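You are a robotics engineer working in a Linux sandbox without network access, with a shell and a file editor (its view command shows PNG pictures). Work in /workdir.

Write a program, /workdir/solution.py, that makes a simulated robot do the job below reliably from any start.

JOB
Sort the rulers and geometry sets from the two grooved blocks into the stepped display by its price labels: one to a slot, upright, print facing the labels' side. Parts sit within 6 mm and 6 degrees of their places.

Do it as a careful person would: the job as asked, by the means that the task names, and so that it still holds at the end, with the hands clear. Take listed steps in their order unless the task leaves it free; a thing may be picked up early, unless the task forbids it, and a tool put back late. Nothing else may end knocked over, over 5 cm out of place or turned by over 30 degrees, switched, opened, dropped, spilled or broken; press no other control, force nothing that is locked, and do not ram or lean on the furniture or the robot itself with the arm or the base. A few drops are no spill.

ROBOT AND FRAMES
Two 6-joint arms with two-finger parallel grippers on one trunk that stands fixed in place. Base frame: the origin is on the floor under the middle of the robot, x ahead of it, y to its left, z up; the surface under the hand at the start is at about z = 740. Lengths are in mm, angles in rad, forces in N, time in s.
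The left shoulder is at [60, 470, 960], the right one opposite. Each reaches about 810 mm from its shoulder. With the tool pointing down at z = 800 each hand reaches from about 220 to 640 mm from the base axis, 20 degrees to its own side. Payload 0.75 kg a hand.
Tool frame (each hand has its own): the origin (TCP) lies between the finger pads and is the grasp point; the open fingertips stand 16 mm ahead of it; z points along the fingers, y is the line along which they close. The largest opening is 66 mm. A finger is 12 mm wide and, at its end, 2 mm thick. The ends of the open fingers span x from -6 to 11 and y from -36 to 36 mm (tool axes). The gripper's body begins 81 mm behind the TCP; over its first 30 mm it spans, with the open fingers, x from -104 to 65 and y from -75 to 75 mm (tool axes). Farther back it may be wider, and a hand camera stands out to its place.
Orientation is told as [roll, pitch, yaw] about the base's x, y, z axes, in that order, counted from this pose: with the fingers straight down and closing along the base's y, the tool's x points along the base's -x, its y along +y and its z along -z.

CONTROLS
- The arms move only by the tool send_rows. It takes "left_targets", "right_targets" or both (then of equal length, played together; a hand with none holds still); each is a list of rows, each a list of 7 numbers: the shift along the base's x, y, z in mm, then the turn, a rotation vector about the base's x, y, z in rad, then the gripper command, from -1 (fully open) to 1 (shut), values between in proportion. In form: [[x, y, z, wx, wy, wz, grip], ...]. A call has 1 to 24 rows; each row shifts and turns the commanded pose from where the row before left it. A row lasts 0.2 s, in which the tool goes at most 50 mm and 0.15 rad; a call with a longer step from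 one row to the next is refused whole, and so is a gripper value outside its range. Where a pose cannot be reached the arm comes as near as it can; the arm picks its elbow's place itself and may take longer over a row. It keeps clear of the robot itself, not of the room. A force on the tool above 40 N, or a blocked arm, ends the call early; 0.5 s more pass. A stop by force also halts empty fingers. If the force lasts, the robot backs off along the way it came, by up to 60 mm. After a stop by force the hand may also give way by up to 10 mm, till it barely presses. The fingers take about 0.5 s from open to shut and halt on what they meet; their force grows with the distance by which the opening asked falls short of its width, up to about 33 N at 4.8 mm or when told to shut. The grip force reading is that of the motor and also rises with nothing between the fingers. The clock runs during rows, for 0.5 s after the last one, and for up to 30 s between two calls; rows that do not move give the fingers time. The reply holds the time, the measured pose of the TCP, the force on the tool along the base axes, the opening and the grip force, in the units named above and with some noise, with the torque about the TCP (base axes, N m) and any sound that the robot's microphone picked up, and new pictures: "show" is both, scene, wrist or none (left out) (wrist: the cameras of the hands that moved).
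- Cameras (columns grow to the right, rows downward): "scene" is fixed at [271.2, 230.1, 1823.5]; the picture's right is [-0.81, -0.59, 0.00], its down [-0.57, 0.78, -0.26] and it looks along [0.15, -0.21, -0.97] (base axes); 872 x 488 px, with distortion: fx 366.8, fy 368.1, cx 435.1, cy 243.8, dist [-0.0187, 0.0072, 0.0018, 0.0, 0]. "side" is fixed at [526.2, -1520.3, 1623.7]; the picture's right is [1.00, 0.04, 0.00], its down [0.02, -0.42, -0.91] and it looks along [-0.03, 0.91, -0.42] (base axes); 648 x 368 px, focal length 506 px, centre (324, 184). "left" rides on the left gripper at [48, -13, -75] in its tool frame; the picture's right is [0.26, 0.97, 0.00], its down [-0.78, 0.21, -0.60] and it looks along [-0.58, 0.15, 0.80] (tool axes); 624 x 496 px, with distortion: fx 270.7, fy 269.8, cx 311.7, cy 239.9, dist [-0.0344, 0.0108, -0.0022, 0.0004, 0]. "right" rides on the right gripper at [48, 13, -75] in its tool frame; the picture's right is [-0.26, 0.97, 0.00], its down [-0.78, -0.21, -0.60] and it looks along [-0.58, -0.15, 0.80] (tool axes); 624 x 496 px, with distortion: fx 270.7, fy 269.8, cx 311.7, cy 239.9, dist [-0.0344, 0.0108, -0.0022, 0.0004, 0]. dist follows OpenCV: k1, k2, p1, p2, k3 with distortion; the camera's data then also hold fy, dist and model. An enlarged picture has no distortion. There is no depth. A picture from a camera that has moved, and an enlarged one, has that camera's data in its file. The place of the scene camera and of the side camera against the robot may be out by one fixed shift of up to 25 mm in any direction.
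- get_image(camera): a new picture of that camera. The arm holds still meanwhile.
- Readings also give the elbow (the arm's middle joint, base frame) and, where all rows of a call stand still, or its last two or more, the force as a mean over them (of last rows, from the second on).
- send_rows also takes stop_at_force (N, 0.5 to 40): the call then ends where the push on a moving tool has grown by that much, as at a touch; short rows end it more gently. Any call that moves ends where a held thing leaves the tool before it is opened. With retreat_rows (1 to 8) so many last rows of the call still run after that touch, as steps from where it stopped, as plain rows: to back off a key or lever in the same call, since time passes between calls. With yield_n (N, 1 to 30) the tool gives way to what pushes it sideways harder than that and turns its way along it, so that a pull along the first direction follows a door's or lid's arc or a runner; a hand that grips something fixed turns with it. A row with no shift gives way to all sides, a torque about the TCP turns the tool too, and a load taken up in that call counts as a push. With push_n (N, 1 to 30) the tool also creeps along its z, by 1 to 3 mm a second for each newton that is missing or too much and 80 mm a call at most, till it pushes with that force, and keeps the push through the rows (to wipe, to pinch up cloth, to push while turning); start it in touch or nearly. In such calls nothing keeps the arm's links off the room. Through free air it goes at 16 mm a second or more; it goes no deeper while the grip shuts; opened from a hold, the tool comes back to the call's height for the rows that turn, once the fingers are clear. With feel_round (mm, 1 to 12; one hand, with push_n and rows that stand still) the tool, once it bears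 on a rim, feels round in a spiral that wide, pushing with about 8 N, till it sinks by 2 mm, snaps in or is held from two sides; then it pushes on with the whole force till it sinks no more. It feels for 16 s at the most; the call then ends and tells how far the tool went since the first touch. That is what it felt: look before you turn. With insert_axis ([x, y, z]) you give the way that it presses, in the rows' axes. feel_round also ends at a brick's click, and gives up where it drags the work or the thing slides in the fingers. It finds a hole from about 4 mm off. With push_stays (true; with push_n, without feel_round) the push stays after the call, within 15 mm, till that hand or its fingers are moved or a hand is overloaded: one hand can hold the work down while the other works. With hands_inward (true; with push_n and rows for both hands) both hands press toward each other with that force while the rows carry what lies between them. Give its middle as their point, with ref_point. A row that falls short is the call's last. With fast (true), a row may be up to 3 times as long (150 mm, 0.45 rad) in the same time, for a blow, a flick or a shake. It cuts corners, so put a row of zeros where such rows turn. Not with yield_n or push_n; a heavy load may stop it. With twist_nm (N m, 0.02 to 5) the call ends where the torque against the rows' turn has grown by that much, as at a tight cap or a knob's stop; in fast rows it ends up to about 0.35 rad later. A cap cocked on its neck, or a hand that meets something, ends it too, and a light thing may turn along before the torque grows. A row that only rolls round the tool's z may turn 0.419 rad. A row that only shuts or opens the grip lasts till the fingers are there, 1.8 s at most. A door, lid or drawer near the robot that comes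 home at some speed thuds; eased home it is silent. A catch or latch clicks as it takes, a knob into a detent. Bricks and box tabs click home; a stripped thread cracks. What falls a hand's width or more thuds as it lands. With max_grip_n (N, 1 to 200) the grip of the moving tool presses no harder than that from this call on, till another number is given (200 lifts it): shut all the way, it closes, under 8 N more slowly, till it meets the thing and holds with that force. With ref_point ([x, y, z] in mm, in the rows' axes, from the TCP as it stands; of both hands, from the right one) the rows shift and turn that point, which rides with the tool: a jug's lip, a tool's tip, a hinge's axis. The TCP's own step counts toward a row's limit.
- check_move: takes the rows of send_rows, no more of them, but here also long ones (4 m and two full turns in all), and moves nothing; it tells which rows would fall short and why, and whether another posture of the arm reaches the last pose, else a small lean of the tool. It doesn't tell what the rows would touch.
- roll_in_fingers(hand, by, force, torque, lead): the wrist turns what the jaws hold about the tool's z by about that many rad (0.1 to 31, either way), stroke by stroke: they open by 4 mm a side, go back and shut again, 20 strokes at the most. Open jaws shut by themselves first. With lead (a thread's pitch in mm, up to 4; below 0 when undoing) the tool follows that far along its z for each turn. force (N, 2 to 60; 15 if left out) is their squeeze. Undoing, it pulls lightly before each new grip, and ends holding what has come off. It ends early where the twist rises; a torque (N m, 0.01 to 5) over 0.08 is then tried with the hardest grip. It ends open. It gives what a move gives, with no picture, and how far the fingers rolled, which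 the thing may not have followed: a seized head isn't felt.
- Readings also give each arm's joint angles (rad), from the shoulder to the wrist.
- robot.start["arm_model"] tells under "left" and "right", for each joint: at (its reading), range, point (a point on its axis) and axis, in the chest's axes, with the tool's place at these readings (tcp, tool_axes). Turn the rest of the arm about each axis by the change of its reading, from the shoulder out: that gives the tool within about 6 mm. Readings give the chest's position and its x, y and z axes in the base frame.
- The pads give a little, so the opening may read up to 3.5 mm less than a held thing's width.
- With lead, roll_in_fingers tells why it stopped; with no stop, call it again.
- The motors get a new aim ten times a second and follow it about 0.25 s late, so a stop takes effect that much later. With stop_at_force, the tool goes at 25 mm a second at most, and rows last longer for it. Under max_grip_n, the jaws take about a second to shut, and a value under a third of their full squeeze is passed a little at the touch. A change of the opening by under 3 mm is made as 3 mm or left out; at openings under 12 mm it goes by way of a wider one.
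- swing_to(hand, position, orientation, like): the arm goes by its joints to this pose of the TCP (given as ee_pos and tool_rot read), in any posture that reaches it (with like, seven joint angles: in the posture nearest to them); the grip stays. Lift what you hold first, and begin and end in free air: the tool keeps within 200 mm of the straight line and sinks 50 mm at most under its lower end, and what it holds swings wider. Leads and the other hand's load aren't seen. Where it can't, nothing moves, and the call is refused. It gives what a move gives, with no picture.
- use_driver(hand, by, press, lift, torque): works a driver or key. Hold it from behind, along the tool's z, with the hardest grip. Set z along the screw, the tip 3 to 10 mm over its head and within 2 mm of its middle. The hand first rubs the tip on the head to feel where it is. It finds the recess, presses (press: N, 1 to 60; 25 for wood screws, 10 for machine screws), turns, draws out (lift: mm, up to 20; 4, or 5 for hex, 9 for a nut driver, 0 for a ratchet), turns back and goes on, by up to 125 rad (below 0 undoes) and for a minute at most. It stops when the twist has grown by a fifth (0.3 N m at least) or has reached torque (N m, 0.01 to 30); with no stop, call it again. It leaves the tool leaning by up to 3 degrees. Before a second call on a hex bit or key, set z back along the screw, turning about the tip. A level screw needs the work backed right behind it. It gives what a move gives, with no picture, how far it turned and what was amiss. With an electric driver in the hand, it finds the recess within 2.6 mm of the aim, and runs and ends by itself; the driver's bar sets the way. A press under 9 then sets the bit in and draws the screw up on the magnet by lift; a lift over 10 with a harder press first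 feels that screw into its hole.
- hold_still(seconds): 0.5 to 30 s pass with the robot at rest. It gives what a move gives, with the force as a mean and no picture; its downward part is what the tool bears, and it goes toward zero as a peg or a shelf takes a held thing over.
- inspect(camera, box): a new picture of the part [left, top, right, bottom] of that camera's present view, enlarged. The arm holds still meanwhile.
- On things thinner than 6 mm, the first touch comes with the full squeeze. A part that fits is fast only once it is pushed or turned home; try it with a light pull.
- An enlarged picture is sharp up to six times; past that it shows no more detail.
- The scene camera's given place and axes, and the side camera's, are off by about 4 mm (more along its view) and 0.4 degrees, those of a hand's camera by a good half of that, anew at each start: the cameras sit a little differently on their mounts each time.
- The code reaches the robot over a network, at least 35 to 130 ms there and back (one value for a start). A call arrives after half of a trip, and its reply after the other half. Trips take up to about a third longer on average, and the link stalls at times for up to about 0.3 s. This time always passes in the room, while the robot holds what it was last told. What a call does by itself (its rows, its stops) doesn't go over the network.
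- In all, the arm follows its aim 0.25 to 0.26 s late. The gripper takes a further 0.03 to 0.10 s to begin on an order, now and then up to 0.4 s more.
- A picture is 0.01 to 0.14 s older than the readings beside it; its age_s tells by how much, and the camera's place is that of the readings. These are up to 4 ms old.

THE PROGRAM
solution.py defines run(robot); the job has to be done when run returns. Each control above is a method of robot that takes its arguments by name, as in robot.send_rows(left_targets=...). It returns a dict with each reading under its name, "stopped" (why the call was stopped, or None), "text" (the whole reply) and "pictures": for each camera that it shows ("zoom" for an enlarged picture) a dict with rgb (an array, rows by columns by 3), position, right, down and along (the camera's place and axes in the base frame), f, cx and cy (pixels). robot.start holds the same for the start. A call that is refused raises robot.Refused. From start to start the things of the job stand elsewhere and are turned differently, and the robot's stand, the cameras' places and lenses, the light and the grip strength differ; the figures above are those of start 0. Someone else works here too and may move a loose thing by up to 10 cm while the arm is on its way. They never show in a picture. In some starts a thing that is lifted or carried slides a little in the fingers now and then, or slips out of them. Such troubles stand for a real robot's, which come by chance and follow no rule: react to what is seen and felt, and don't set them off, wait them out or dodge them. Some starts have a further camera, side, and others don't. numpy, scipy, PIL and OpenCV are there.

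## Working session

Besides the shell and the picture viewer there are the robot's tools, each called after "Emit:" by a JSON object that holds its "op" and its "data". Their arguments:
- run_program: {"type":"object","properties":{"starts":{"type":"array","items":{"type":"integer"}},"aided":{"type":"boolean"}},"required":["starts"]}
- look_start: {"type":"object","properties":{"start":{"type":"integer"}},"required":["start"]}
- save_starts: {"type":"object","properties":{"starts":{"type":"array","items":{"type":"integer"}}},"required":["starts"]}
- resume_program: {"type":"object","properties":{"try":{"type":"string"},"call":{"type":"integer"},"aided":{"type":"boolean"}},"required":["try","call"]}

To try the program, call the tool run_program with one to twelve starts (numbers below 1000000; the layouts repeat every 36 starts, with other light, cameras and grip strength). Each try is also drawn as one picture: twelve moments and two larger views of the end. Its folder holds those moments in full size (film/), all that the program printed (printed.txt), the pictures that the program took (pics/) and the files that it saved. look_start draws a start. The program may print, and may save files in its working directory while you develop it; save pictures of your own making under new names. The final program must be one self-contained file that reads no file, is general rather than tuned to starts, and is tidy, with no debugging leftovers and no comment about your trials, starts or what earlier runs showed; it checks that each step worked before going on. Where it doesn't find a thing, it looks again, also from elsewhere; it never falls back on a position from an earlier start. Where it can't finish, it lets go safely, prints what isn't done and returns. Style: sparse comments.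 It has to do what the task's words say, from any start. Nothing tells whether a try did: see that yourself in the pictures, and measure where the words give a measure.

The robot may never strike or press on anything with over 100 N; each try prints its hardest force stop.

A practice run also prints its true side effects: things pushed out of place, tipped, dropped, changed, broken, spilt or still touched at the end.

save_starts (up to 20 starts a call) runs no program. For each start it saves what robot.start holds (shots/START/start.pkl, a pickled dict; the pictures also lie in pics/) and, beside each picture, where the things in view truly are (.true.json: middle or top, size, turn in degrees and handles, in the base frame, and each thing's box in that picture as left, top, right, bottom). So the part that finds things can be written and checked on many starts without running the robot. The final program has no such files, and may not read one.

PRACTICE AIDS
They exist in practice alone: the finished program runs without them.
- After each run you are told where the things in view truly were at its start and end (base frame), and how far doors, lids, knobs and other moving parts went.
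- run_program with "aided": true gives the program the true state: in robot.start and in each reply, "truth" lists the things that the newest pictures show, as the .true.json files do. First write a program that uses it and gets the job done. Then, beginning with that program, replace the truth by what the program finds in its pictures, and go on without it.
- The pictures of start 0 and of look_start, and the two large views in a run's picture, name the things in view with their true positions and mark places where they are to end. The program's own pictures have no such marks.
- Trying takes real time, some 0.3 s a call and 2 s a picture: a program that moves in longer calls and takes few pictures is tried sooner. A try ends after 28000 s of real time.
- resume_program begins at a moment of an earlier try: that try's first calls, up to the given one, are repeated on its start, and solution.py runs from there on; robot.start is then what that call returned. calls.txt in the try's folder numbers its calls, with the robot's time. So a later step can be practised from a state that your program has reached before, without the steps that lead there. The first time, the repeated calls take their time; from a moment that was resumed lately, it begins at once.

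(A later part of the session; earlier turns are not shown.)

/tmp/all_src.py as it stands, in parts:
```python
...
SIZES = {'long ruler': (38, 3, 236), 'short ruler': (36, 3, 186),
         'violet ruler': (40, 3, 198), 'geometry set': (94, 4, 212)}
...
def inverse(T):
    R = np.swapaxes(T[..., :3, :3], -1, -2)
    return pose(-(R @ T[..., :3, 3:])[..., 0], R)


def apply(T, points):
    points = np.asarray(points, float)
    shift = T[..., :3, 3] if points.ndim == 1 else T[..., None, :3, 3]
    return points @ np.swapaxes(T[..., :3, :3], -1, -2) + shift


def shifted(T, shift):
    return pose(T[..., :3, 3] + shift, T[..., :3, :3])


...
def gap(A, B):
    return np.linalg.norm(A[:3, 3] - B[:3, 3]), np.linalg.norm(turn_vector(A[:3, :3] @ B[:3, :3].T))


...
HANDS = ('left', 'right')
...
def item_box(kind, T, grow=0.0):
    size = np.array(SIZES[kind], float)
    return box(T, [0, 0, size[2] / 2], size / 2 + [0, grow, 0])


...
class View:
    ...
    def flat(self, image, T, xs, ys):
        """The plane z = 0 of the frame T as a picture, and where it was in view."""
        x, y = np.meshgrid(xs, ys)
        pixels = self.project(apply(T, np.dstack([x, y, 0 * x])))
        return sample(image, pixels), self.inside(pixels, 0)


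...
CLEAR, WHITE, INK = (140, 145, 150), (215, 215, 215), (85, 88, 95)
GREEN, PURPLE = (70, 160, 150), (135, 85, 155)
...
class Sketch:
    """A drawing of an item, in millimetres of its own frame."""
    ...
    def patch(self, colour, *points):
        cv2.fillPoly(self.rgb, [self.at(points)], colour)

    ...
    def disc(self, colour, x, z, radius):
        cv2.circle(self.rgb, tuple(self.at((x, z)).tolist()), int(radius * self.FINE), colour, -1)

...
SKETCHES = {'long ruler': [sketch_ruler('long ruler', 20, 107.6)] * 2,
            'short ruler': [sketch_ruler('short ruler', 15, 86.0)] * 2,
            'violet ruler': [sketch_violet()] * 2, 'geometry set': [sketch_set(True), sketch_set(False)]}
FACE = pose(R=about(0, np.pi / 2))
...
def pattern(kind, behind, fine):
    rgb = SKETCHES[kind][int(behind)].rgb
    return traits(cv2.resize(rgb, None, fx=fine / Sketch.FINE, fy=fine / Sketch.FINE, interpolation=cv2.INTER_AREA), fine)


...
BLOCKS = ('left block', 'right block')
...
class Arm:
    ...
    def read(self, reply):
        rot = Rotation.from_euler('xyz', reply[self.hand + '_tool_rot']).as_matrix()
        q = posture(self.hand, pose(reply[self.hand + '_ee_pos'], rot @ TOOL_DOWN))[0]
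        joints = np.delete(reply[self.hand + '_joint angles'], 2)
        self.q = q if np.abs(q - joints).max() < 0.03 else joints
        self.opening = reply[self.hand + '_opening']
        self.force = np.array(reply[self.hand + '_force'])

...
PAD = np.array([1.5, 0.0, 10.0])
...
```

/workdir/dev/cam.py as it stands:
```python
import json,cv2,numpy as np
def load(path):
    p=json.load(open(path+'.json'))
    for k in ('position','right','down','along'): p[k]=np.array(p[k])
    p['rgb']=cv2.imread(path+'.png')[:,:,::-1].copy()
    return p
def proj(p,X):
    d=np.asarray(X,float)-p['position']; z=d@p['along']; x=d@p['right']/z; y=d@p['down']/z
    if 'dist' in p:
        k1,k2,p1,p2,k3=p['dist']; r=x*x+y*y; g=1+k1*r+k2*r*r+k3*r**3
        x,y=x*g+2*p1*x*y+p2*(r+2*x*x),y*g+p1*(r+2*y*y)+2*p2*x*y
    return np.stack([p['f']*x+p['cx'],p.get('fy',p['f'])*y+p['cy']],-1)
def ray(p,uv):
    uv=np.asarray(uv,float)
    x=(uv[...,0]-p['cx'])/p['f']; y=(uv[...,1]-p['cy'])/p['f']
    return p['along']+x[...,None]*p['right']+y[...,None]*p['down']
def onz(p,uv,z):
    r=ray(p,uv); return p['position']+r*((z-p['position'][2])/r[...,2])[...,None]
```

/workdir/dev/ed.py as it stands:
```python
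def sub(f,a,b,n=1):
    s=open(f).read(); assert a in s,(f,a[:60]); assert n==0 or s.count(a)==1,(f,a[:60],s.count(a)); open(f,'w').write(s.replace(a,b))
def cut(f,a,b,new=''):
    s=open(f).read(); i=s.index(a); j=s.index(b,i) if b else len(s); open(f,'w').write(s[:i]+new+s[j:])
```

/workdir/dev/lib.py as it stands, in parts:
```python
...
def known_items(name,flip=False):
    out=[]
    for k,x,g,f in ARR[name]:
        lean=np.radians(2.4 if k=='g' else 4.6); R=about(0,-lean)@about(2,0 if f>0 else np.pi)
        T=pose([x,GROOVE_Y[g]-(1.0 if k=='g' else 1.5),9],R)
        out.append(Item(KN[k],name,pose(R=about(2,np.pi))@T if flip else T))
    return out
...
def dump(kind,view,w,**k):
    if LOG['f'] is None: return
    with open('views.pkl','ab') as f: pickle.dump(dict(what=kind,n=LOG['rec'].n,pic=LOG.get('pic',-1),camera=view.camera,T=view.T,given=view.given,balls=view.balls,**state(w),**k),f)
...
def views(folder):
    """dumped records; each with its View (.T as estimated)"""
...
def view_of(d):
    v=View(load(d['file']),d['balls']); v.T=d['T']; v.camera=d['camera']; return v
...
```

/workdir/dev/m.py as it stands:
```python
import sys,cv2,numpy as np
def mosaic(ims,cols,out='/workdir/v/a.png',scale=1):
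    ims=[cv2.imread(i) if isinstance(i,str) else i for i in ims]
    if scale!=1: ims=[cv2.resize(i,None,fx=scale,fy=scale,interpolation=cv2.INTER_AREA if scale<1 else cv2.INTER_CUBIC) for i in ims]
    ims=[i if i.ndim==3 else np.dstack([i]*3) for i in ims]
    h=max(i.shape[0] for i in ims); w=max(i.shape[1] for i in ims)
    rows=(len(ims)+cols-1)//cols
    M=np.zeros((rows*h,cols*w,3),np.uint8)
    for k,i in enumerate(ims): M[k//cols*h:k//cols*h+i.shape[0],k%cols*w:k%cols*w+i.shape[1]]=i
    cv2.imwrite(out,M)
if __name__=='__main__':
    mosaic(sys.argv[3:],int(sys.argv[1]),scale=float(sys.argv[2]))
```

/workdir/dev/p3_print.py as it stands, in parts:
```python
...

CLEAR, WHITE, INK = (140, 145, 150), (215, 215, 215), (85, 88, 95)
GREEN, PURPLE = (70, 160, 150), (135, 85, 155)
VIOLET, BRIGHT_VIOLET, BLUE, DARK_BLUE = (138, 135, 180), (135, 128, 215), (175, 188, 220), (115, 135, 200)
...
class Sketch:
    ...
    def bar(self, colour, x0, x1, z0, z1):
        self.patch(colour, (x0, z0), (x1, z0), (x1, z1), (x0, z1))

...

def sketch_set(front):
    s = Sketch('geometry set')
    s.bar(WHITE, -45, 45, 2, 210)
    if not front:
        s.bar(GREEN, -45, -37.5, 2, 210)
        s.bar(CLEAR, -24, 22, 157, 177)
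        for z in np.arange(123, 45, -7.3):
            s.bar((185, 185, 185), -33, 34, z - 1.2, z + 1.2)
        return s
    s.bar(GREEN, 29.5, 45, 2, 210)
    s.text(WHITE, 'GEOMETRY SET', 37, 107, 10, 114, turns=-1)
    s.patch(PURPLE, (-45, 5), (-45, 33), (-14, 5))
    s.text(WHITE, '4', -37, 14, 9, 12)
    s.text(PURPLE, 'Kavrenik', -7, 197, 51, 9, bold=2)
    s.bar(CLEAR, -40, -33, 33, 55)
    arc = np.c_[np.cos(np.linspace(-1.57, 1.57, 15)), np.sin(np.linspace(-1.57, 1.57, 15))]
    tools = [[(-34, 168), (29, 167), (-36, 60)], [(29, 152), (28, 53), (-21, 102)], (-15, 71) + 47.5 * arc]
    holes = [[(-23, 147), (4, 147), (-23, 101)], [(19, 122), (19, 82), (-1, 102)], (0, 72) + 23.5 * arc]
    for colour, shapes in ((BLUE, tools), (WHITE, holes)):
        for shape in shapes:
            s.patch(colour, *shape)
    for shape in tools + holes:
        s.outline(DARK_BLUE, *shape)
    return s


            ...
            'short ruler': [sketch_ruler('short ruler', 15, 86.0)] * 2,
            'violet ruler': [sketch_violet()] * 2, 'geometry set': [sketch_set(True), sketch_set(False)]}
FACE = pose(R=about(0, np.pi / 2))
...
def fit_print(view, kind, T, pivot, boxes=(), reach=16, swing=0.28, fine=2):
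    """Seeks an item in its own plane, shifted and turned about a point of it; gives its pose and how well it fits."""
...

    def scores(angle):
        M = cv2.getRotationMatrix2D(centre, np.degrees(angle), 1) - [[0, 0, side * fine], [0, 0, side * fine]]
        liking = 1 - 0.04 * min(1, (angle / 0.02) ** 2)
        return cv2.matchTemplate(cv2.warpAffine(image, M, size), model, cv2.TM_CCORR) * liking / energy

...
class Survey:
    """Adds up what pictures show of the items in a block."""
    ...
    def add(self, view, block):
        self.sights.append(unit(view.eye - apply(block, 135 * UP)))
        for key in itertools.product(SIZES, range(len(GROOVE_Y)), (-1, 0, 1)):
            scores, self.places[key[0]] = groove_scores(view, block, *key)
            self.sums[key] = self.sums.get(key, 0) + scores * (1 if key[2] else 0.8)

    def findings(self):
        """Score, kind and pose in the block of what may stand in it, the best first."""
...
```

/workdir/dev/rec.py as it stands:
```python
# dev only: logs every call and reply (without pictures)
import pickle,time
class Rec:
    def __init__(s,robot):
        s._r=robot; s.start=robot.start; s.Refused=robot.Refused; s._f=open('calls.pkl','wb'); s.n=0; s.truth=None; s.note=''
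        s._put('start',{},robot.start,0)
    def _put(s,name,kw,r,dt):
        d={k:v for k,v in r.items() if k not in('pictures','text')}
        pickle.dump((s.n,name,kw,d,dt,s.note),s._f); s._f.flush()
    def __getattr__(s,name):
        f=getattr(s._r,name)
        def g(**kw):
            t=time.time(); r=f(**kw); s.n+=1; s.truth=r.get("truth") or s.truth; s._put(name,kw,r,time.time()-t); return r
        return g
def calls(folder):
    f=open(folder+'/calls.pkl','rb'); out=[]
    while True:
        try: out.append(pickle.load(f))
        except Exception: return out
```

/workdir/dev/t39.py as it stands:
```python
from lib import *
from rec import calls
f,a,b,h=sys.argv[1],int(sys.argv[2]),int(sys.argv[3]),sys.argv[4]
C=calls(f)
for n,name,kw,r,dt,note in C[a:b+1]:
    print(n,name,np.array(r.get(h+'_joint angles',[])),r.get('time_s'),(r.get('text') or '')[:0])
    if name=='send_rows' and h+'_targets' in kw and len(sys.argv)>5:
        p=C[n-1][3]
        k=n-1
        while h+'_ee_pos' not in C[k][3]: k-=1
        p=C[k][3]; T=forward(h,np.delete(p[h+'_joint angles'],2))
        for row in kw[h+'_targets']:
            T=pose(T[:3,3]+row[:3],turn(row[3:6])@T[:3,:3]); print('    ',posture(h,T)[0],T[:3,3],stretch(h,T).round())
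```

```bash
cd /workdir/dev; cat > t42.py <<'E'
from lib import *
ims=[]
for a in sys.argv[1:]:
    f,ns=a.split(':'); V=views('/workdir/runs/'+f)
    for n in ns.split(','):
        d=min(V,key=lambda d:abs(d['n']-int(n))); v=view_of(d)
        kind,h,T,s=[i for i in d['items'] if i[1] in HANDS][0]
        w,_,H=SIZES[kind]; xs=np.arange(-w/2-10,w/2+10,1/3); zs=np.arange(H+12,-12,-1/3)
        im=v.flat(v.rgb,T@FACE,xs,zs)[0]; ims.append(np.clip(im*200/np.percentile(im,97),0,255).astype(np.uint8))
        behind=(v.eye-T[:3,3])@T[:3,1]>0; print(f,n,kind,behind)
m=cv2.resize(SKETCHES[kind][int(behind)].rgb,None,fx=.5,fy=.5,interpolation=cv2.INTER_AREA); m=cv2.copyMakeBorder(m,24,24,18,18,cv2.BORDER_CONSTANT)
ims.append(cv2.resize(m,ims[-1].shape[1::-1]))
cv2.imwrite('/workdir/v/a.png',np.hstack(ims)[...,::-1])
E
python t42.py 018_start74:118,122,197,709 017_start37:246
```

```text
018_start74 118 geometry set True
018_start74 122 geometry set True
018_start74 197 geometry set True
018_start74 709 geometry set True
017_start37 246 geometry set True
```

View /workdir/v/a.png

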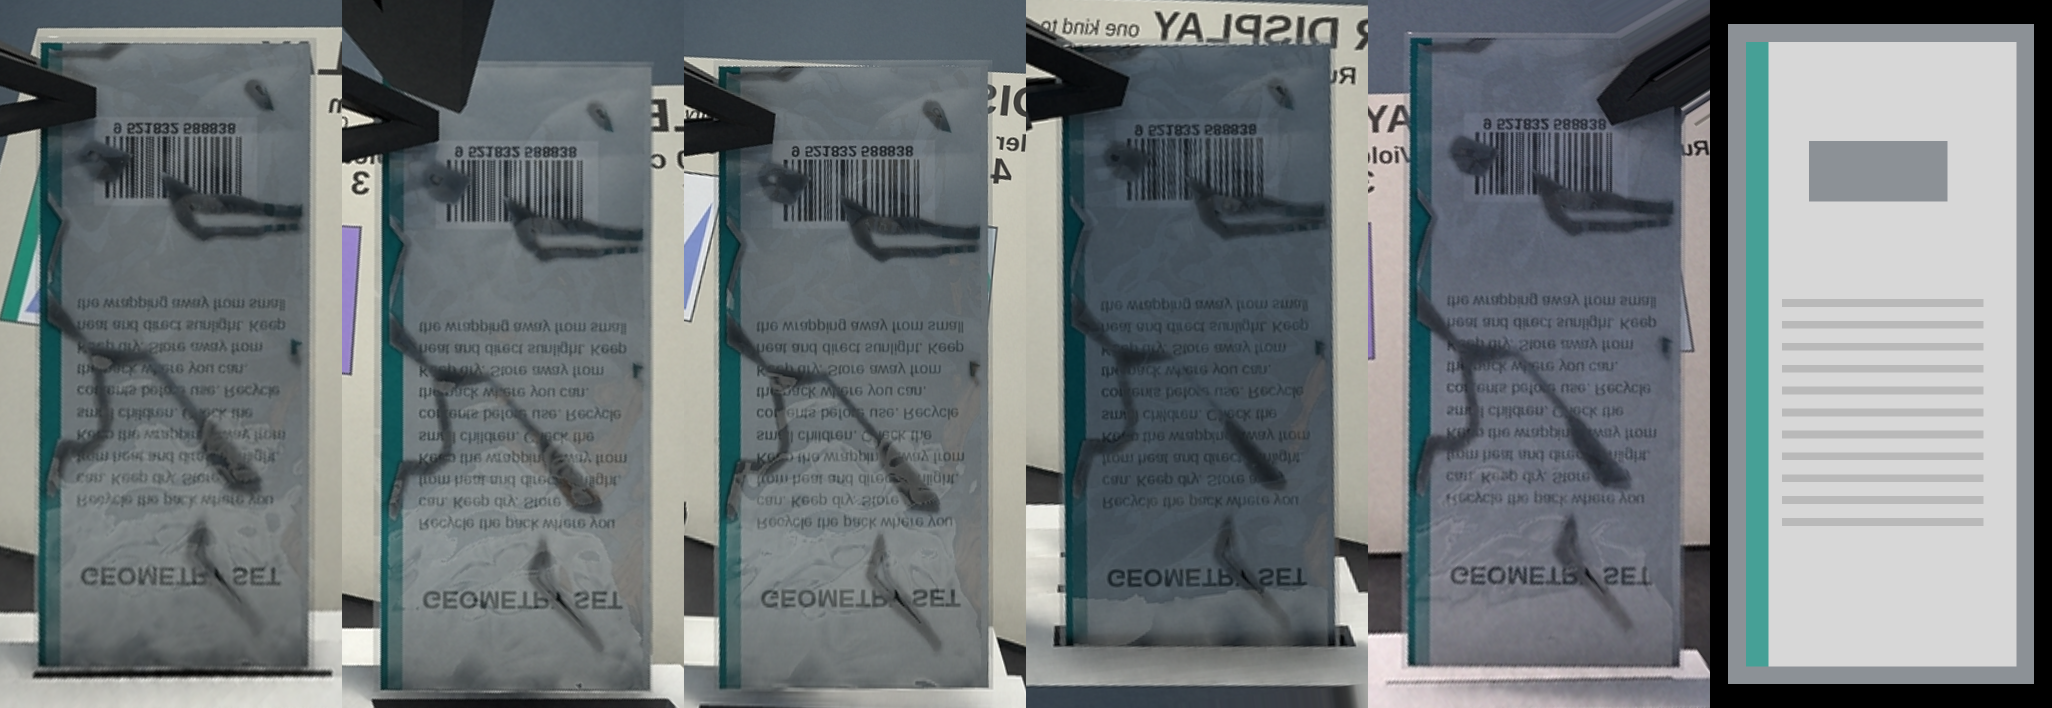

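```bash
cd /workdir/dev; cat > t43.py <<'E'
# replays all refits of held items; errors against the truth, with the run's gauge removed
from lib import *
from rec import calls
kinds=os.environ.get('K','g')
out=[]
for f in sorted(sum([glob.glob(a) for a in sys.argv[1:]],[])):
    C=calls(f); V=views(f); rows=[]
    for d in V:
        held=[i for i in d['items'] if i[1] in HANDS]
        if d['caller']!='portrait/refit' or not held or held[0][0][0] not in kinds: continue
        kind,h,T,s=held[0]; t=C[d['n']][3].get('truth'); t=t['things'] if isinstance(t,dict) else t
        if not t: continue
        v=view_of(d); boxes=[item_box(k,X,1.) for k,hh,X,s in d['items'] if hh not in HANDS]+d['fixed'][-6:]
        pivot=apply(inverse(T)@d['tools'][h],PAD)*[1,0,1]
        X,sc=fit_print(v,kind,T,pivot,boxes,16)
        c=apply(X,[0,0,SIZES[kind][2]/2]); k=[x for x in t if x['name']==kind]
        if not k: continue
        e=min((np.array(x['centre'])-c for x in k),key=np.linalg.norm)
        rows.append((f[-11:],d['n'],kind,(v.eye-T[:3,3])@T[:3,1]>0,sc,gap(T,X)[0],e,X[:3,:3]))
    if rows:
        g=np.median([r[6] for r in rows],0)*[1,1,0]
        out+=[r[:6]+((r[6]-g)@r[7],) for r in rows]
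for b in (True,False):
    R=[r for r in out if r[3]==b]
    if not R: continue
    bad=[r for r in R if abs(r[6][2])>4.5 or abs(r[6][0])>7]
    print('behind',b,len(R),'score',np.percentile([r[4] for r in R],[5,50]),'z',np.percentile([r[6][2] for r in R],[10,50,90]),'x',np.percentile([r[6][0] for r in R],[10,50,90]),'bad',len(bad))
    for r in bad[:int(os.environ.get('N',12))]: print('   ',r[0],r[1],r[2],round(r[4],2),round(r[5]),r[6])
E
(OMP_NUM_THREADS=1 N=0 python t43.py '../runs/01[78]_*' > /tmp/old.txt &) ; sleep 5; python - <<'E'
from ed import *
sub('p3_print.py',"""        s.bar(CLEAR, -24, 22, 157, 177)
        for z in np.arange(123, 45, -7.3):
            s.bar((185, 185, 185), -33, 34, z - 1.2, z + 1.2)
""","""        s.bar(CLEAR, -23.5, 22.5, 158, 178)
        s.bar(CLEAR, -20.5, 20.5, 179.5, 183)
        s.bar(CLEAR, -31.5, 35, 29.3, 34.7)
        for k, right in enumerate((37, 37, 29, 25, 36, 25, 37, 37, 23, 32)):
            s.bar((190, 190, 190), -32.5, right, 121.5 - 7.3 * k, 123.9 - 7.3 * k)
""")
E
time OMP_NUM_THREADS=1 python t43.py '../runs/01[78]_*'; cat /tmp/old.txt
```

```text
behind True 74 score [0.28 0.4 ] z [-2.37 -0.78  0.43] x [-1.08  0.06  2.  ] bad 4
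    018_start42 197 geometry set 0.33 8 [ -2.36   0.77 -13.14]
    018_start42 213 geometry set 0.31 7 [ 0.39  0.79 -6.5 ]
    018_start74 588 geometry set 0.34 2 [ 0.06  0.03 -7.73]
    018_start74 657 geometry set 0.0 39 [-8.55 -2.4  -2.74]
behind False 150 score [0.2  0.38] z [-1.42 -0.14  1.1 ] x [-1.16  0.04  1.35] bad 4
    017_start46 955 geometry set 0.12 38 [-26.26   0.53   0.83]
    018_start50 909 geometry set 0.24 15 [ 11.54   0.07 -10.95]
    018_start56 1045 geometry set 0.13 38 [-25.46   1.15  -0.82]
    018_start61 290 geometry set 0.0 38 [ -5.7    0.18 -22.06]
behind True 74 score [0.29 0.4 ] z [-8.1  -1.85  0.84] x [-1.17 -0.06  1.86] bad 33
behind False 150 score [0.2  0.38] z [-1.42 -0.14  1.15] x [-1.16  0.04  1.35] bad 4
real	3m48.406s
user	3m44.014s
sys	0m3.399s
```

```bash
cd /workdir/dev; python - <<'E'
from ed import *
sub('p3_print.py',"s.bar((190, 190, 190), -32.5","s.bar((203, 203, 203), -32.5")
sub('p3_print.py',"""
    def scores(angle):""","""    nearness = 1 - 0.005 * np.hypot(*np.meshgrid(*[np.linspace(-reach, reach, 2 * reach * fine + 1)] * 2))

    def scores(angle):""")
sub('p3_print.py',"liking = 1 - 0.04 * min(1, (angle / 0.02) ** 2)","liking = nearness - 0.04 * min(1, (angle / 0.02) ** 2) - 0.4 * abs(angle)")
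E
(OMP_NUM_THREADS=1 K=vsl python t43.py '../runs/018_*' > /tmp/v.txt &) ; OMP_NUM_THREADS=1 python t43.py '../runs/01[78]_*'; sleep 60; cat /tmp/v.txt
```

```text
behind True 74 score [0.26 0.4 ] z [-3.22 -0.88  0.4 ] x [-1.21 -0.04  1.88] bad 8
    017_start37 262 geometry set 0.39 1 [-0.03 -0.02 -7.25]
    018_start42 197 geometry set 0.32 8 [ -2.32   0.72 -12.79]
    018_start42 213 geometry set 0.3 7 [ 0.37  0.74 -6.5 ]
    018_start74 164 geometry set 0.27 2 [-0.72 -0.94 -8.42]
    018_start74 588 geometry set 0.34 2 [-0.1   0.04 -7.73]
    018_start74 602 geometry set 0.27 1 [-0.18  0.21 -8.06]
    018_start74 616 geometry set 0.37 0 [-0.11  0.87 -7.22]
    018_start74 657 geometry set 0.0 39 [-8.51 -2.42 -2.59]
behind False 150 score [0.2  0.38] z [-1.42 -0.16  1.1 ] x [-1.16  0.05  1.3 ] bad 3
    017_start46 955 geometry set 0.1 38 [-26.26   0.53   0.83]
    018_start50 909 geometry set 0.22 15 [ 10.95   0.07 -10.95]
    018_start61 290 geometry set 0.0 38 [ -5.71   0.17 -22.05]
```

```bash
cd /workdir/dev; cat /tmp/v.txt; cat > t44.py <<'E'
from lib import *
import lib
from rec import calls
if not os.path.exists('/tmp/behind.pkl'):
    cases=[]
    for f in sorted(glob.glob('../runs/01[678]_*')):
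        C=calls(f); V=views(f)
        for d in V:
            held=[i for i in d['items'] if i[1] in HANDS]
            if d['caller']!='portrait/refit' or not held or held[0][0][0]!='g': continue
            kind,h,T,s=held[0]; t=C[d['n']][3].get('truth'); t=t['things'] if isinstance(t,dict) else t
            if not t or (d['T'][:3,3]-T[:3,3])@T[:3,1]<0: continue
            c=apply(T,[0,0,106]); k=[x for x in t if x['name']==kind]
            if not k: continue
            e=min((np.array(x['centre'])-c for x in k),key=np.linalg.norm)
            if T[2,2]<.95: continue
            cases.append((f[-11:],d,shifted(T,[0,0,e[2]]),apply(inverse(T)@d['tools'][h],PAD)*[1,0,1]))
    pickle.dump(cases,open('/tmp/behind.pkl','wb'))
cases=pickle.load(open('/tmp/behind.pkl','rb')); print(len(cases))
def variant(line,cl=CLEAR,title=CLEAR):
    s=Sketch('geometry set'); s.bar(WHITE,-45,45,2,210); s.bar(GREEN,-45,-37.5,2,210)
    s.bar(cl,-23.5,22.5,158,178); s.bar(cl,-20.5,20.5,179.5,183); s.bar(title,-31.5,35,29.3,34.7)
    for k,right in enumerate((37,37,29,25,36,25,37,37,23,32)): s.bar((line,)*3,-32.5,right,121.5-7.3*k,123.9-7.3*k)
    return s
vs=[view_of(c[1]) for c in cases]
for line in (190,203,210,215):
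    SKETCHES['geometry set'][1]=variant(line); pattern.cache_clear(); res=[]
    for (f,d,T,pivot),v in zip(cases,vs):
        boxes=[item_box(k,X,1.) for k,hh,X,s in d['items'] if hh not in HANDS]+d['fixed'][-6:]
        X,sc=fit_print(v,'geometry set',shifted(T,[0,0,7]),pivot,boxes,16,.03); res.append((sc,X[2,3]-T[2,3]))
    res=np.array(res); print(line,np.percentile(res[:,0],[5,50]),np.percentile(res[:,1],[10,50,90]),(np.abs(res[:,1])>4.5).sum(),[(c[0],c[1]['n']) for c,r in zip(cases,res) if abs(r[1])>4.5][:6])
E
OMP_NUM_THREADS=1 python t44.py
```

```text
behind True 127 score [0.35 0.45] z [-2.11 -1.07  0.43] x [-1.02  0.59  2.78] bad 1
    018_start56 936 short ruler 0.54 2 [ 0.82  0.04 -5.78]
behind False 322 score [0.38 0.54] z [-1.56 -0.37  0.85] x [-1.   -0.09  0.89] bad 2
    018_start56 1150 violet ruler 0.2 58 [-30.39   0.85 -13.27]
    018_start72 951 violet ruler 0.15 15 [  3.14   2.37 -15.06]
89
190 [0.26 0.39] [-1.01  0.51  2.42] 8 [('/016_start2', 164), ('/016_start2', 173), ('/016_start2', 832), ('017_start37', 262), ('018_start42', 197), ('018_start42', 213)]
203 [0.25 0.39] [-1.01  0.52  4.11] 9 [('/016_start2', 164), ('/016_start2', 173), ('/016_start2', 832), ('017_start37', 262), ('018_start42', 197), ('018_start42', 213)]
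210 [0.24 0.38] [-1.02  0.52  6.52] 10 [('/016_start2', 164), ('/016_start2', 173), ('/016_start2', 832), ('017_start37', 262), ('018_start42', 197), ('018_start42', 213)]
215 [0.22 0.35] [-1.6   0.63  6.42] 20 [('/016_start2', 164), ('/016_start2', 173), ('/016_start2', 766), ('/016_start2', 777), ('/016_start2', 832), ('017_start37', 254)]
```

```bash
cd /workdir/dev; python t42.py 016_start2:164,832 017_start37:262 018_start42:197,213
```

```text
016_start2 164 geometry set True
016_start2 832 geometry set True
017_start37 262 geometry set True
018_start42 197 geometry set True
018_start42 213 geometry set True
```

View /workdir/v/a.png

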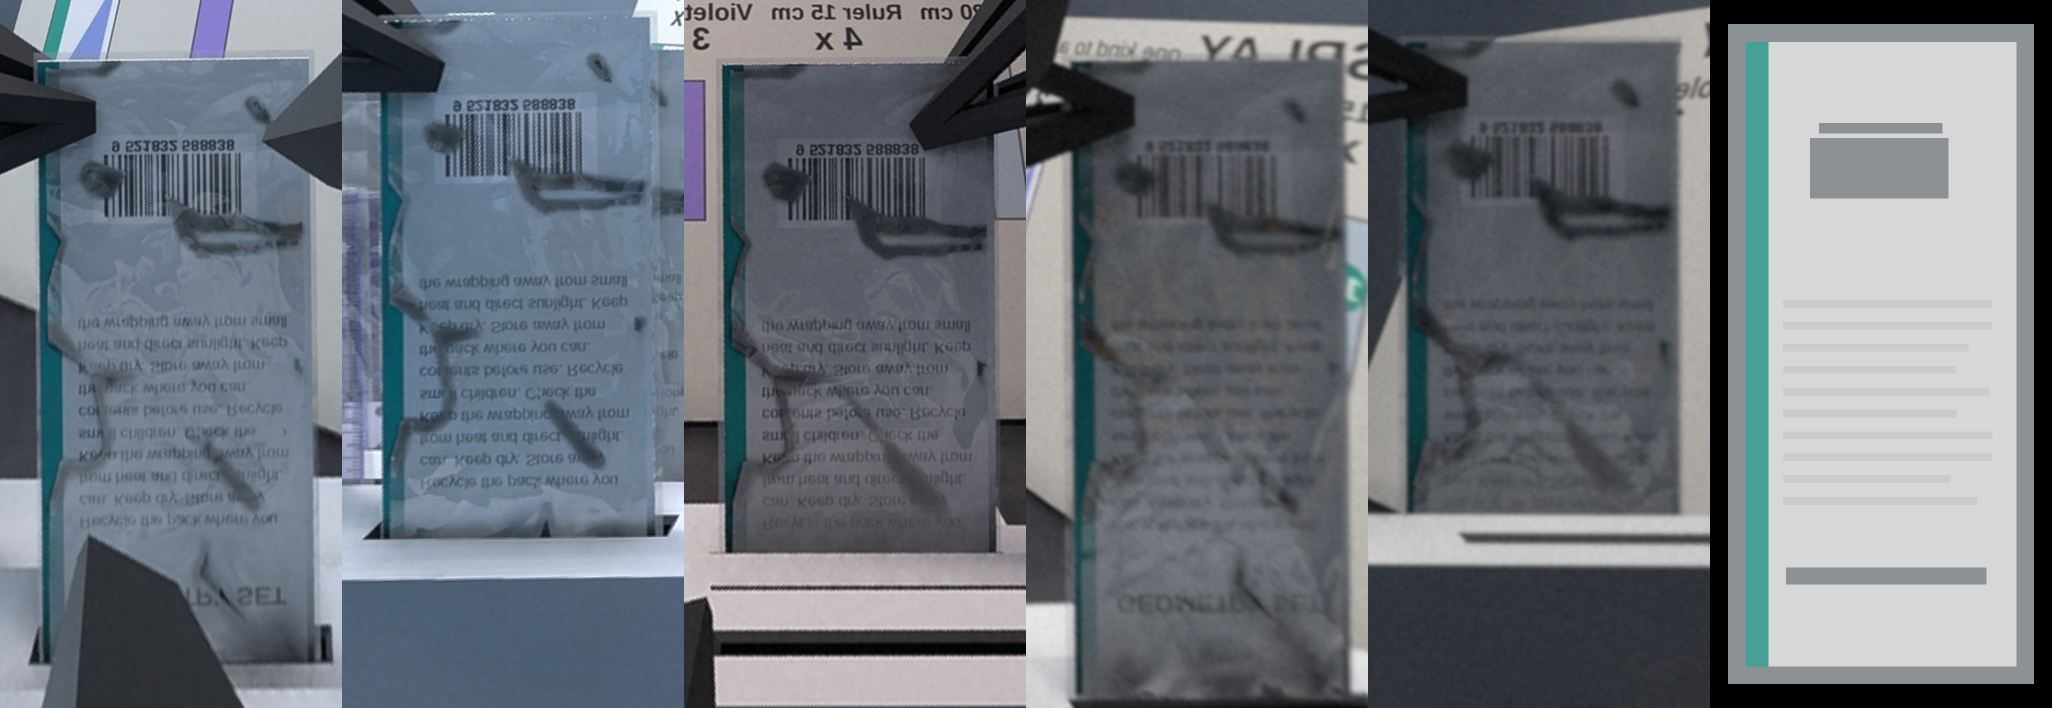

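```bash
cd /workdir/dev; python - <<'E'
s=open('t44.py').read()
a=s.index('def variant'); b=s.index('vs=[')
s=s[:a]+'''def variant(o):
    base,line,crease=o
    s=Sketch('geometry set'); s.bar((base,)*3,-45,45,2,210); s.bar((50,115,110),-45,-37.5,2,210)
    g=lambda f:(int(base*f),)*3
    s.bar(g(.7),-23.5,22.5,158,178); s.bar(g(.7),-20.5,20.5,179.5,183); s.bar(g(.7),-31.5,35,29.3,34.7)
    for k,right in enumerate((37,37,29,25,36,25,37,37,23,32)): s.bar(g(line),-32.5,right,121.5-7.3*k,123.9-7.3*k)
    if crease<1:
        s.disc(g(crease),-23.3,170,7); s.disc(g(crease),27.7,192.3,4)
        s.patch(g(crease),(-4,166),(13,157),(42,155),(42,152),(5,153),(5,150),(10,148),(42,150),(42,146),(9,144),(0,150),(1,158))
        for line in ([(-41,124),(-22,106),(-8,104),(23,64)],[(-17,104),(-21,77),(-38,74)],[(8,50),(8,37),(23,14)]):
            cv2.polylines(s.rgb,[s.at(line)],False,g((1+2*crease)/3),24)
    return s
'''+s[b:].replace('for line in (190,203,210,215)','for line in ((145,.88,1),(145,.88,.6),(145,.94,.6),(160,.88,.6))')
open('t44.py','w').write(s)
E
OMP_NUM_THREADS=1 python t44.py
```

```text
89
(145, 0.88, 1) [0.41 0.55] [-1.02  0.39  1.48] 1 [('017_start58', 1002)]
(145, 0.88, 0.6) [0.42 0.56] [-0.97  0.48  1.48] 1 [('017_start58', 1002)]
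(145, 0.94, 0.6) [0.42 0.56] [-0.96  0.48  1.48] 1 [('017_start58', 1002)]
(160, 0.88, 0.6) [0.38 0.49] [-1.    0.48  1.48] 0 []
```

```bash
cd /workdir/dev; python - <<'E'
from ed import *
cut('p3_print.py',"def sketch_set(front):","    s.bar(GREEN, 29.5","""def sketch_set_back():
    s = Sketch('geometry set')
    s.bar(PALE, -45, 45, 2, 210)
    s.bar(DARK_GREEN, -45, -37.5, 2, 210)
    for place in ((-23.5, 22.5, 158, 178), (-20.5, 20.5, 179.5, 183), (-31.5, 35, 29.3, 34.7)):
        s.bar((105, 105, 105), *place)
    for k, right in enumerate((37, 37, 29, 25, 36, 25, 37, 37, 23, 32)):
        s.bar((132, 132, 132), -32.5, right, 121.5 - 7.3 * k, 123.9 - 7.3 * k)
    return s


def sketch_set():
    s = Sketch('geometry set')
    s.bar(WHITE, -45, 45, 2, 210)
""")
sub('p3_print.py',"[sketch_set(True), sketch_set(False)]","[sketch_set(), sketch_set_back()]")
sub('p3_print.py',"CLEAR, WHITE, INK = (140, 145, 150), (215, 215, 215), (85, 88, 95)\nGREEN, PURPLE = (70, 160, 150), (135, 85, 155)","CLEAR, PALE, WHITE, INK = (140, 145, 150), (151, 151, 151), (215, 215, 215), (85, 88, 95)\nGREEN, DARK_GREEN, PURPLE = (70, 160, 150), (50, 115, 110), (135, 85, 155)")
E
sed -n '/def sketch_set_back/,/GEOMETRY SET/p' p3_print.py
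cat > t45.py <<'E'
# replays the first survey of runs
from lib import *
for f in sorted(sum([glob.glob(a) for a in sys.argv[1:]],[])):
    V=views(f); S={b:Survey() for b in BLOCKS}; seen=False
    for d in V:
        if 'survey' in d['caller'] and d.get('thing') in BLOCKS and not d['items']:
            S[d['thing']].add(view_of(d),d['things'][d['thing']]); seen=True
        elif seen and d['items']: break
    for b in BLOCKS:
        F=S[b].findings(); best=None
        for flip in (0,1):
            K=known_items(b,flip); m=[[k for k in K if k.kind==kind and gap(k.local,T)[0]<7] for s,kind,T in F]
            if best is None or sum(map(bool,m))>sum(map(bool,best)): best=m
        print(f[-11:],b[0],' '.join(f"{kind[0]}{100*s:.0f}"+('!' if not k else '~' if gap(k[0].local,T)[1]>1 else '') for (s,kind,T),k in list(zip(F,best))[:9]))
E
(OMP_NUM_THREADS=1 python t45.py '../runs/018_start[34]*' ../runs/018_start50 > /tmp/v.txt &) ; OMP_NUM_THREADS=1 python t45.py '../runs/018_start5[16]' '../runs/018_start[67]*'; sleep 10; cat /tmp/v.txt; grep -h finding ../runs/018_start74/log.txt | head -18
```

```text
def sketch_set_back():
    s = Sketch('geometry set')
    s.bar(PALE, -45, 45, 2, 210)
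    s.bar(DARK_GREEN, -45, -37.5, 2, 210)
    for place in ((-23.5, 22.5, 158, 178), (-20.5, 20.5, 179.5, 183), (-31.5, 35, 29.3, 34.7)):
        s.bar((105, 105, 105), *place)
    for k, right in enumerate((37, 37, 29, 25, 36, 25, 37, 37, 23, 32)):
        s.bar((132, 132, 132), -32.5, right, 121.5 - 7.3 * k, 123.9 - 7.3 * k)
    return s


def sketch_set():
    s = Sketch('geometry set')
    s.bar(WHITE, -45, 45, 2, 210)
    s.bar(GREEN, 29.5, 45, 2, 210)
    s.text(WHITE, 'GEOMETRY SET', 37, 107, 10, 114, turns=-1)
018_start51 l s55 l37 v33 l33 g30 s25 v11 v4! v4!
018_start51 r v35 l35 s31 g29 l27 s15 g14 v3!
018_start56 l s46 l35 v31 s25 l24 g24 v10 v4! v3!
018_start56 r v36 l35 s33 g30 l30 s16 g15 v3!
018_start61 l s33 v31 l28 s22 l21 g18 v11 v4! v3!
018_start61 r v40 l37 s37 l35 g30 s26 g14 v4!
018_start72 l s29 v29 l28 l23 g20 s20 v15 v3!
018_start72 r s34 v33 l32 g27 l25 s16 g15 v4! l4!
018_start74 l v28 s24 s24 l20 g16 l15 v14 v3!
018_start74 r l40 v37 s34 l27 g22 g17 s15 v4! s3!
018_start39 l s37 v32 l29 s24 l22 g19 v16 v3! v3!
018_start39 r v40 l38 s37 l28 g26 g17 s16 v3! v3!
018_start42 l s60 l40 v33 g32 l28 v15 s10 v3! v3!
018_start42 r v39 l38 s37 g28 l26 g15 s14 v4!
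018_start44 l v30 s26 l23 l22 s17 g13 v10 v4! v3!
018_start44 r l52 v42 s41 g38 l29 g20 s12 v4! s3!
018_start47 l s29 v29 l25 s24 g15 v15 l13 l4! v3!
018_start47 r v42 l36 s35 g32 l21 s16 g16 v4! v4!
018_start50 l v28 s24 l20 s19 g18 l16 v9 v3!
018_start50 r v41 l41 g35 s35 l29 g14 s11 v5! v4!
74 finding right block long ruler 0.4 [-55.  -24.5   9. ] [-1.  -0.1]
74 finding right block violet ruler 0.37 [40.  79.5  9. ] [-1.  -0.1]
74 finding right block short ruler 0.34 [-50.   79.5   9. ] [ 1.  -0.1]
74 finding left block violet ruler 0.28 [-45.3  79.5   9. ] [ 1.  -0.1]
74 finding right block long ruler 0.27 [ 61.7 -76.5   9. ] [-1.  -0.1]
74 finding left block short ruler 0.24 [51.3 79.5  9. ] [-1.  -0.1]
74 finding left block short ruler 0.24 [-49.3 -24.5   9. ] [-1.  -0.1]
74 finding left block long ruler 0.2 [-19.  -76.5   9. ] [-1.  -0.1]
74 finding right block geometry set 0.17 [-33.7 -77.2   9. ] [-1. -0.]
74 finding left block geometry set 0.16 [-30.3  26.8   9. ] [-1. -0.]
74 finding right block geometry set 0.16 [23.7 26.8  9. ] [ 1. -0.]
74 finding left block long ruler 0.15 [ 54.3 -24.5   9. ] [ 1.  -0.1]
74 finding right block short ruler 0.15 [ 54.7 -24.5   9. ] [-1.  -0.1]
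74 finding left block violet ruler 0.14 [ 61.3 -76.5   9. ] [-1.  -0.1]
74 finding right block violet ruler 0.04 [-5.3 79.5  9. ] [ 1.  -0.1]
74 finding right block short ruler 0.03 [-44.   24.5   9. ] [1.  0.1]
74 finding left block violet ruler 0.03 [  4.7 -24.5   9. ] [ 1.  -0.1]
```

```bash
cd /workdir/dev; grep -E '^(28[3-9]|29[0-6]) ' ../runs/018_start61/log.txt | cut -c1-180; python t39.py ../runs/018_start61 286 289 left v | awk 'NR%2==1 || /send|get|insp/'
```

```text
283 drive right 2 [ 0.9 -0.2  2.7] [ -0.   1. -11.  -1.   7.  -3.] -24 -28
284 drive right 1 [ 1.  -0.   3.4] [-0. -1. -9.  3.  4.  5.] -24 -23
285 drive right 1 [-0.   0.3  1.7] [-0. -1. -4.  1.  4.  4.] -13 -8
285 CHAIN ['R60/-18f']
286 drive right 24 [1.8 2.3 3.2] [  2.   7. -21.  -9.  -1.  11.] -19 -18
289 drive left 69 [-232.3 -155.8  198.9] [ 1227.   540.  -995. -3755.  -352.  -996.] -19 22
289 face left 305 -0.28 0.0
290 facing 0.0 0.0 0.02
290 refit geometry set 0.0 [36.5 11.6] 16.6
290 truth geometry set [ 13.2   3.6 -16.3] -51.0 114 {'foot_top_z': [994.0, 1193.0]}
292 drive left 45 [-0.2  9.7  6.9] [-26.  12. -52.  -2.  52.  38.] -19 -16
292 face left 343 0.89 0.92
293 facing 0.55 0.15 0.02
293 refit geometry set 0.55 [ 16.9 -13.9] 4.7
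293 truth geometry set [ 5.2  3.3 -1.9] -51.0 114 {'foot_top_z': [995.0, 1195.0]}
293 CHAIN ['R60/-18f']
295 drive right 30 [-0.4 -0.9 -6.8] [ -1.   3.  14.  -1.  -5. -11.] 19 23
296 drive left 21 [ -2.   -2.1 -14.3] [ 4. 24.  4.  1.  6. -9.] 19 25
296 face left 618 -0.84 0.54
296 confirm display ['left', 'scene']
286 send_rows [ 1.62  0.95  0.    0.87 -1.45  1.5  -2.51] 523.9 
287 send_rows [ 1.76  1.14  0.    0.41 -2.36  1.37 -0.62] 530.6 
     [ 1.6   0.97  0.86 -1.49  1.45 -2.54] [ 243.11 -124.28  985.48] 573.0
     [ 1.55  0.98  0.84 -1.62  1.34 -2.6 ] [ 269.65 -144.74 1002.16] 574.0
     [ 1.56  1.    0.81 -1.75  1.31 -2.35] [ 254.77 -162.39 1019.83] 577.0
     [ 1.58  1.02  0.78 -1.87  1.28 -2.1 ] [ 239.78 -178.1  1036.96] 580.0
     [ 1.59  1.05  0.75 -1.98  1.28 -1.85] [ 220.45 -189.   1051.82] 583.0
     [ 1.62  1.07  0.72 -2.06  1.28 -1.6 ] [ 197.11 -196.57 1063.13] 585.0
     [ 1.64  1.09  0.69 -2.13  1.29 -1.35] [ 172.64 -202.68 1073.88] 588.0
     [ 1.67  1.11  0.66 -2.21  1.29 -1.11] [ 147.18 -207.29 1084.01] 590.0
     [ 1.7   1.13  0.63 -2.29  1.3  -0.87] [ 120.84 -210.34 1093.44] 592.0
     [ 1.72  1.15  0.59 -2.35  1.31 -0.63] [  94.69 -210.92 1101.86] 594.0
     [ 1.76  1.18  0.52 -2.35  1.33 -0.42] [  71.43 -207.   1108.84] 598.0
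     [ 1.76  1.11  0.5  -2.37  1.37 -0.5 ] [  73.85 -184.65 1166.44] 599.0
288 send_rows [ 1.76  0.97  0.    0.24 -2.46  1.55 -1.08] 532.5 
     [ 1.77  1.03  0.43 -2.39  1.49 -0.79] [  79.52 -130.87 1242.93] 602.0
     [ 1.77  0.92  0.45 -2.42  1.61 -0.97] [  84.47  -75.61 1299.84] 601.0
     [ 1.77  0.81  0.47 -2.46  1.74 -1.16] [  88.96  -12.91 1348.44] 600.0
     [ 1.77  0.69  0.48 -2.49  1.87 -1.36] [  92.77   56.16 1387.43] 600.0
     [ 1.77  0.57  0.49 -2.53  2.01 -1.56] [  95.59  128.65 1415.14] 599.0
     [ 1.72  0.47  0.54 -2.39  2.08 -1.64] [ 134.04  160.37 1415.28] 597.0
     [ 1.62  0.41  0.61 -2.07  2.07 -1.61] [ 198.59  160.77 1390.88] 593.0
     [ 1.52  0.34  0.67 -1.75  2.07 -1.57] [ 248.65  165.66 1358.4 ] 589.0
     [ 1.42  0.28  0.74 -1.44  2.06 -1.54] [ 282.57  173.08 1322.1 ] 584.0
     [ 1.32  0.21  0.8  -1.13  2.04 -1.51] [ 300.25  181.09 1286.32] 578.0
     [ 1.22  0.15  0.87 -0.82  2.03 -1.48] [ 302.91  188.08 1255.06] 572.0
     [ 1.12  0.09  0.94 -0.52  2.01 -1.46] [ 292.82  193.08 1231.66] 565.0
289 send_rows [ 1.76  0.97  0.    0.23 -2.46  1.55 -1.08] 533.3 
     [ 1.8   0.99  0.2  -2.38  1.62 -1.09] [  76.26  -56.65 1322.28] 617.0
     [ 1.88  0.95  0.2  -2.23  1.79 -1.03] [  52.53  -54.7  1315.  ] 647.0
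     [ 1.86  1.01  0.2  -2.07  2.01 -1.03] [  58.88  -99.18 1258.5 ] 702.0
     [ 1.82  1.05  0.2  -1.94  2.21 -1.04] [  59.76 -130.21 1213.76] 752.0
     [ 1.78  1.09  0.2  -1.81  2.4  -1.08] [  59.41 -154.65 1174.4 ] 794.0
     [ 1.74  1.12  0.2  -1.69  2.57 -1.12] [  59.14 -174.53 1139.74] 829.0
     [ 1.69  1.15  0.2  -1.58  2.73 -1.18] [  60.42 -189.83 1112.5 ] 856.0
     [ 1.63  1.08  0.2  -1.52  2.9  -1.21] [  69.44 -181.8  1156.13] 873.0
     [ 1.56  1.03  0.2  -1.4   3.06 -1.23] [  84.8  -173.28 1187.64] 882.0
     [1.5  0.99 0.2  1.68 3.1  1.73] [  99.8  -163.66 1214.73] 884.0
     [1.46 0.98 0.2  1.77 3.04 1.76] [ 108.34 -157.48 1229.13] 883.0
```

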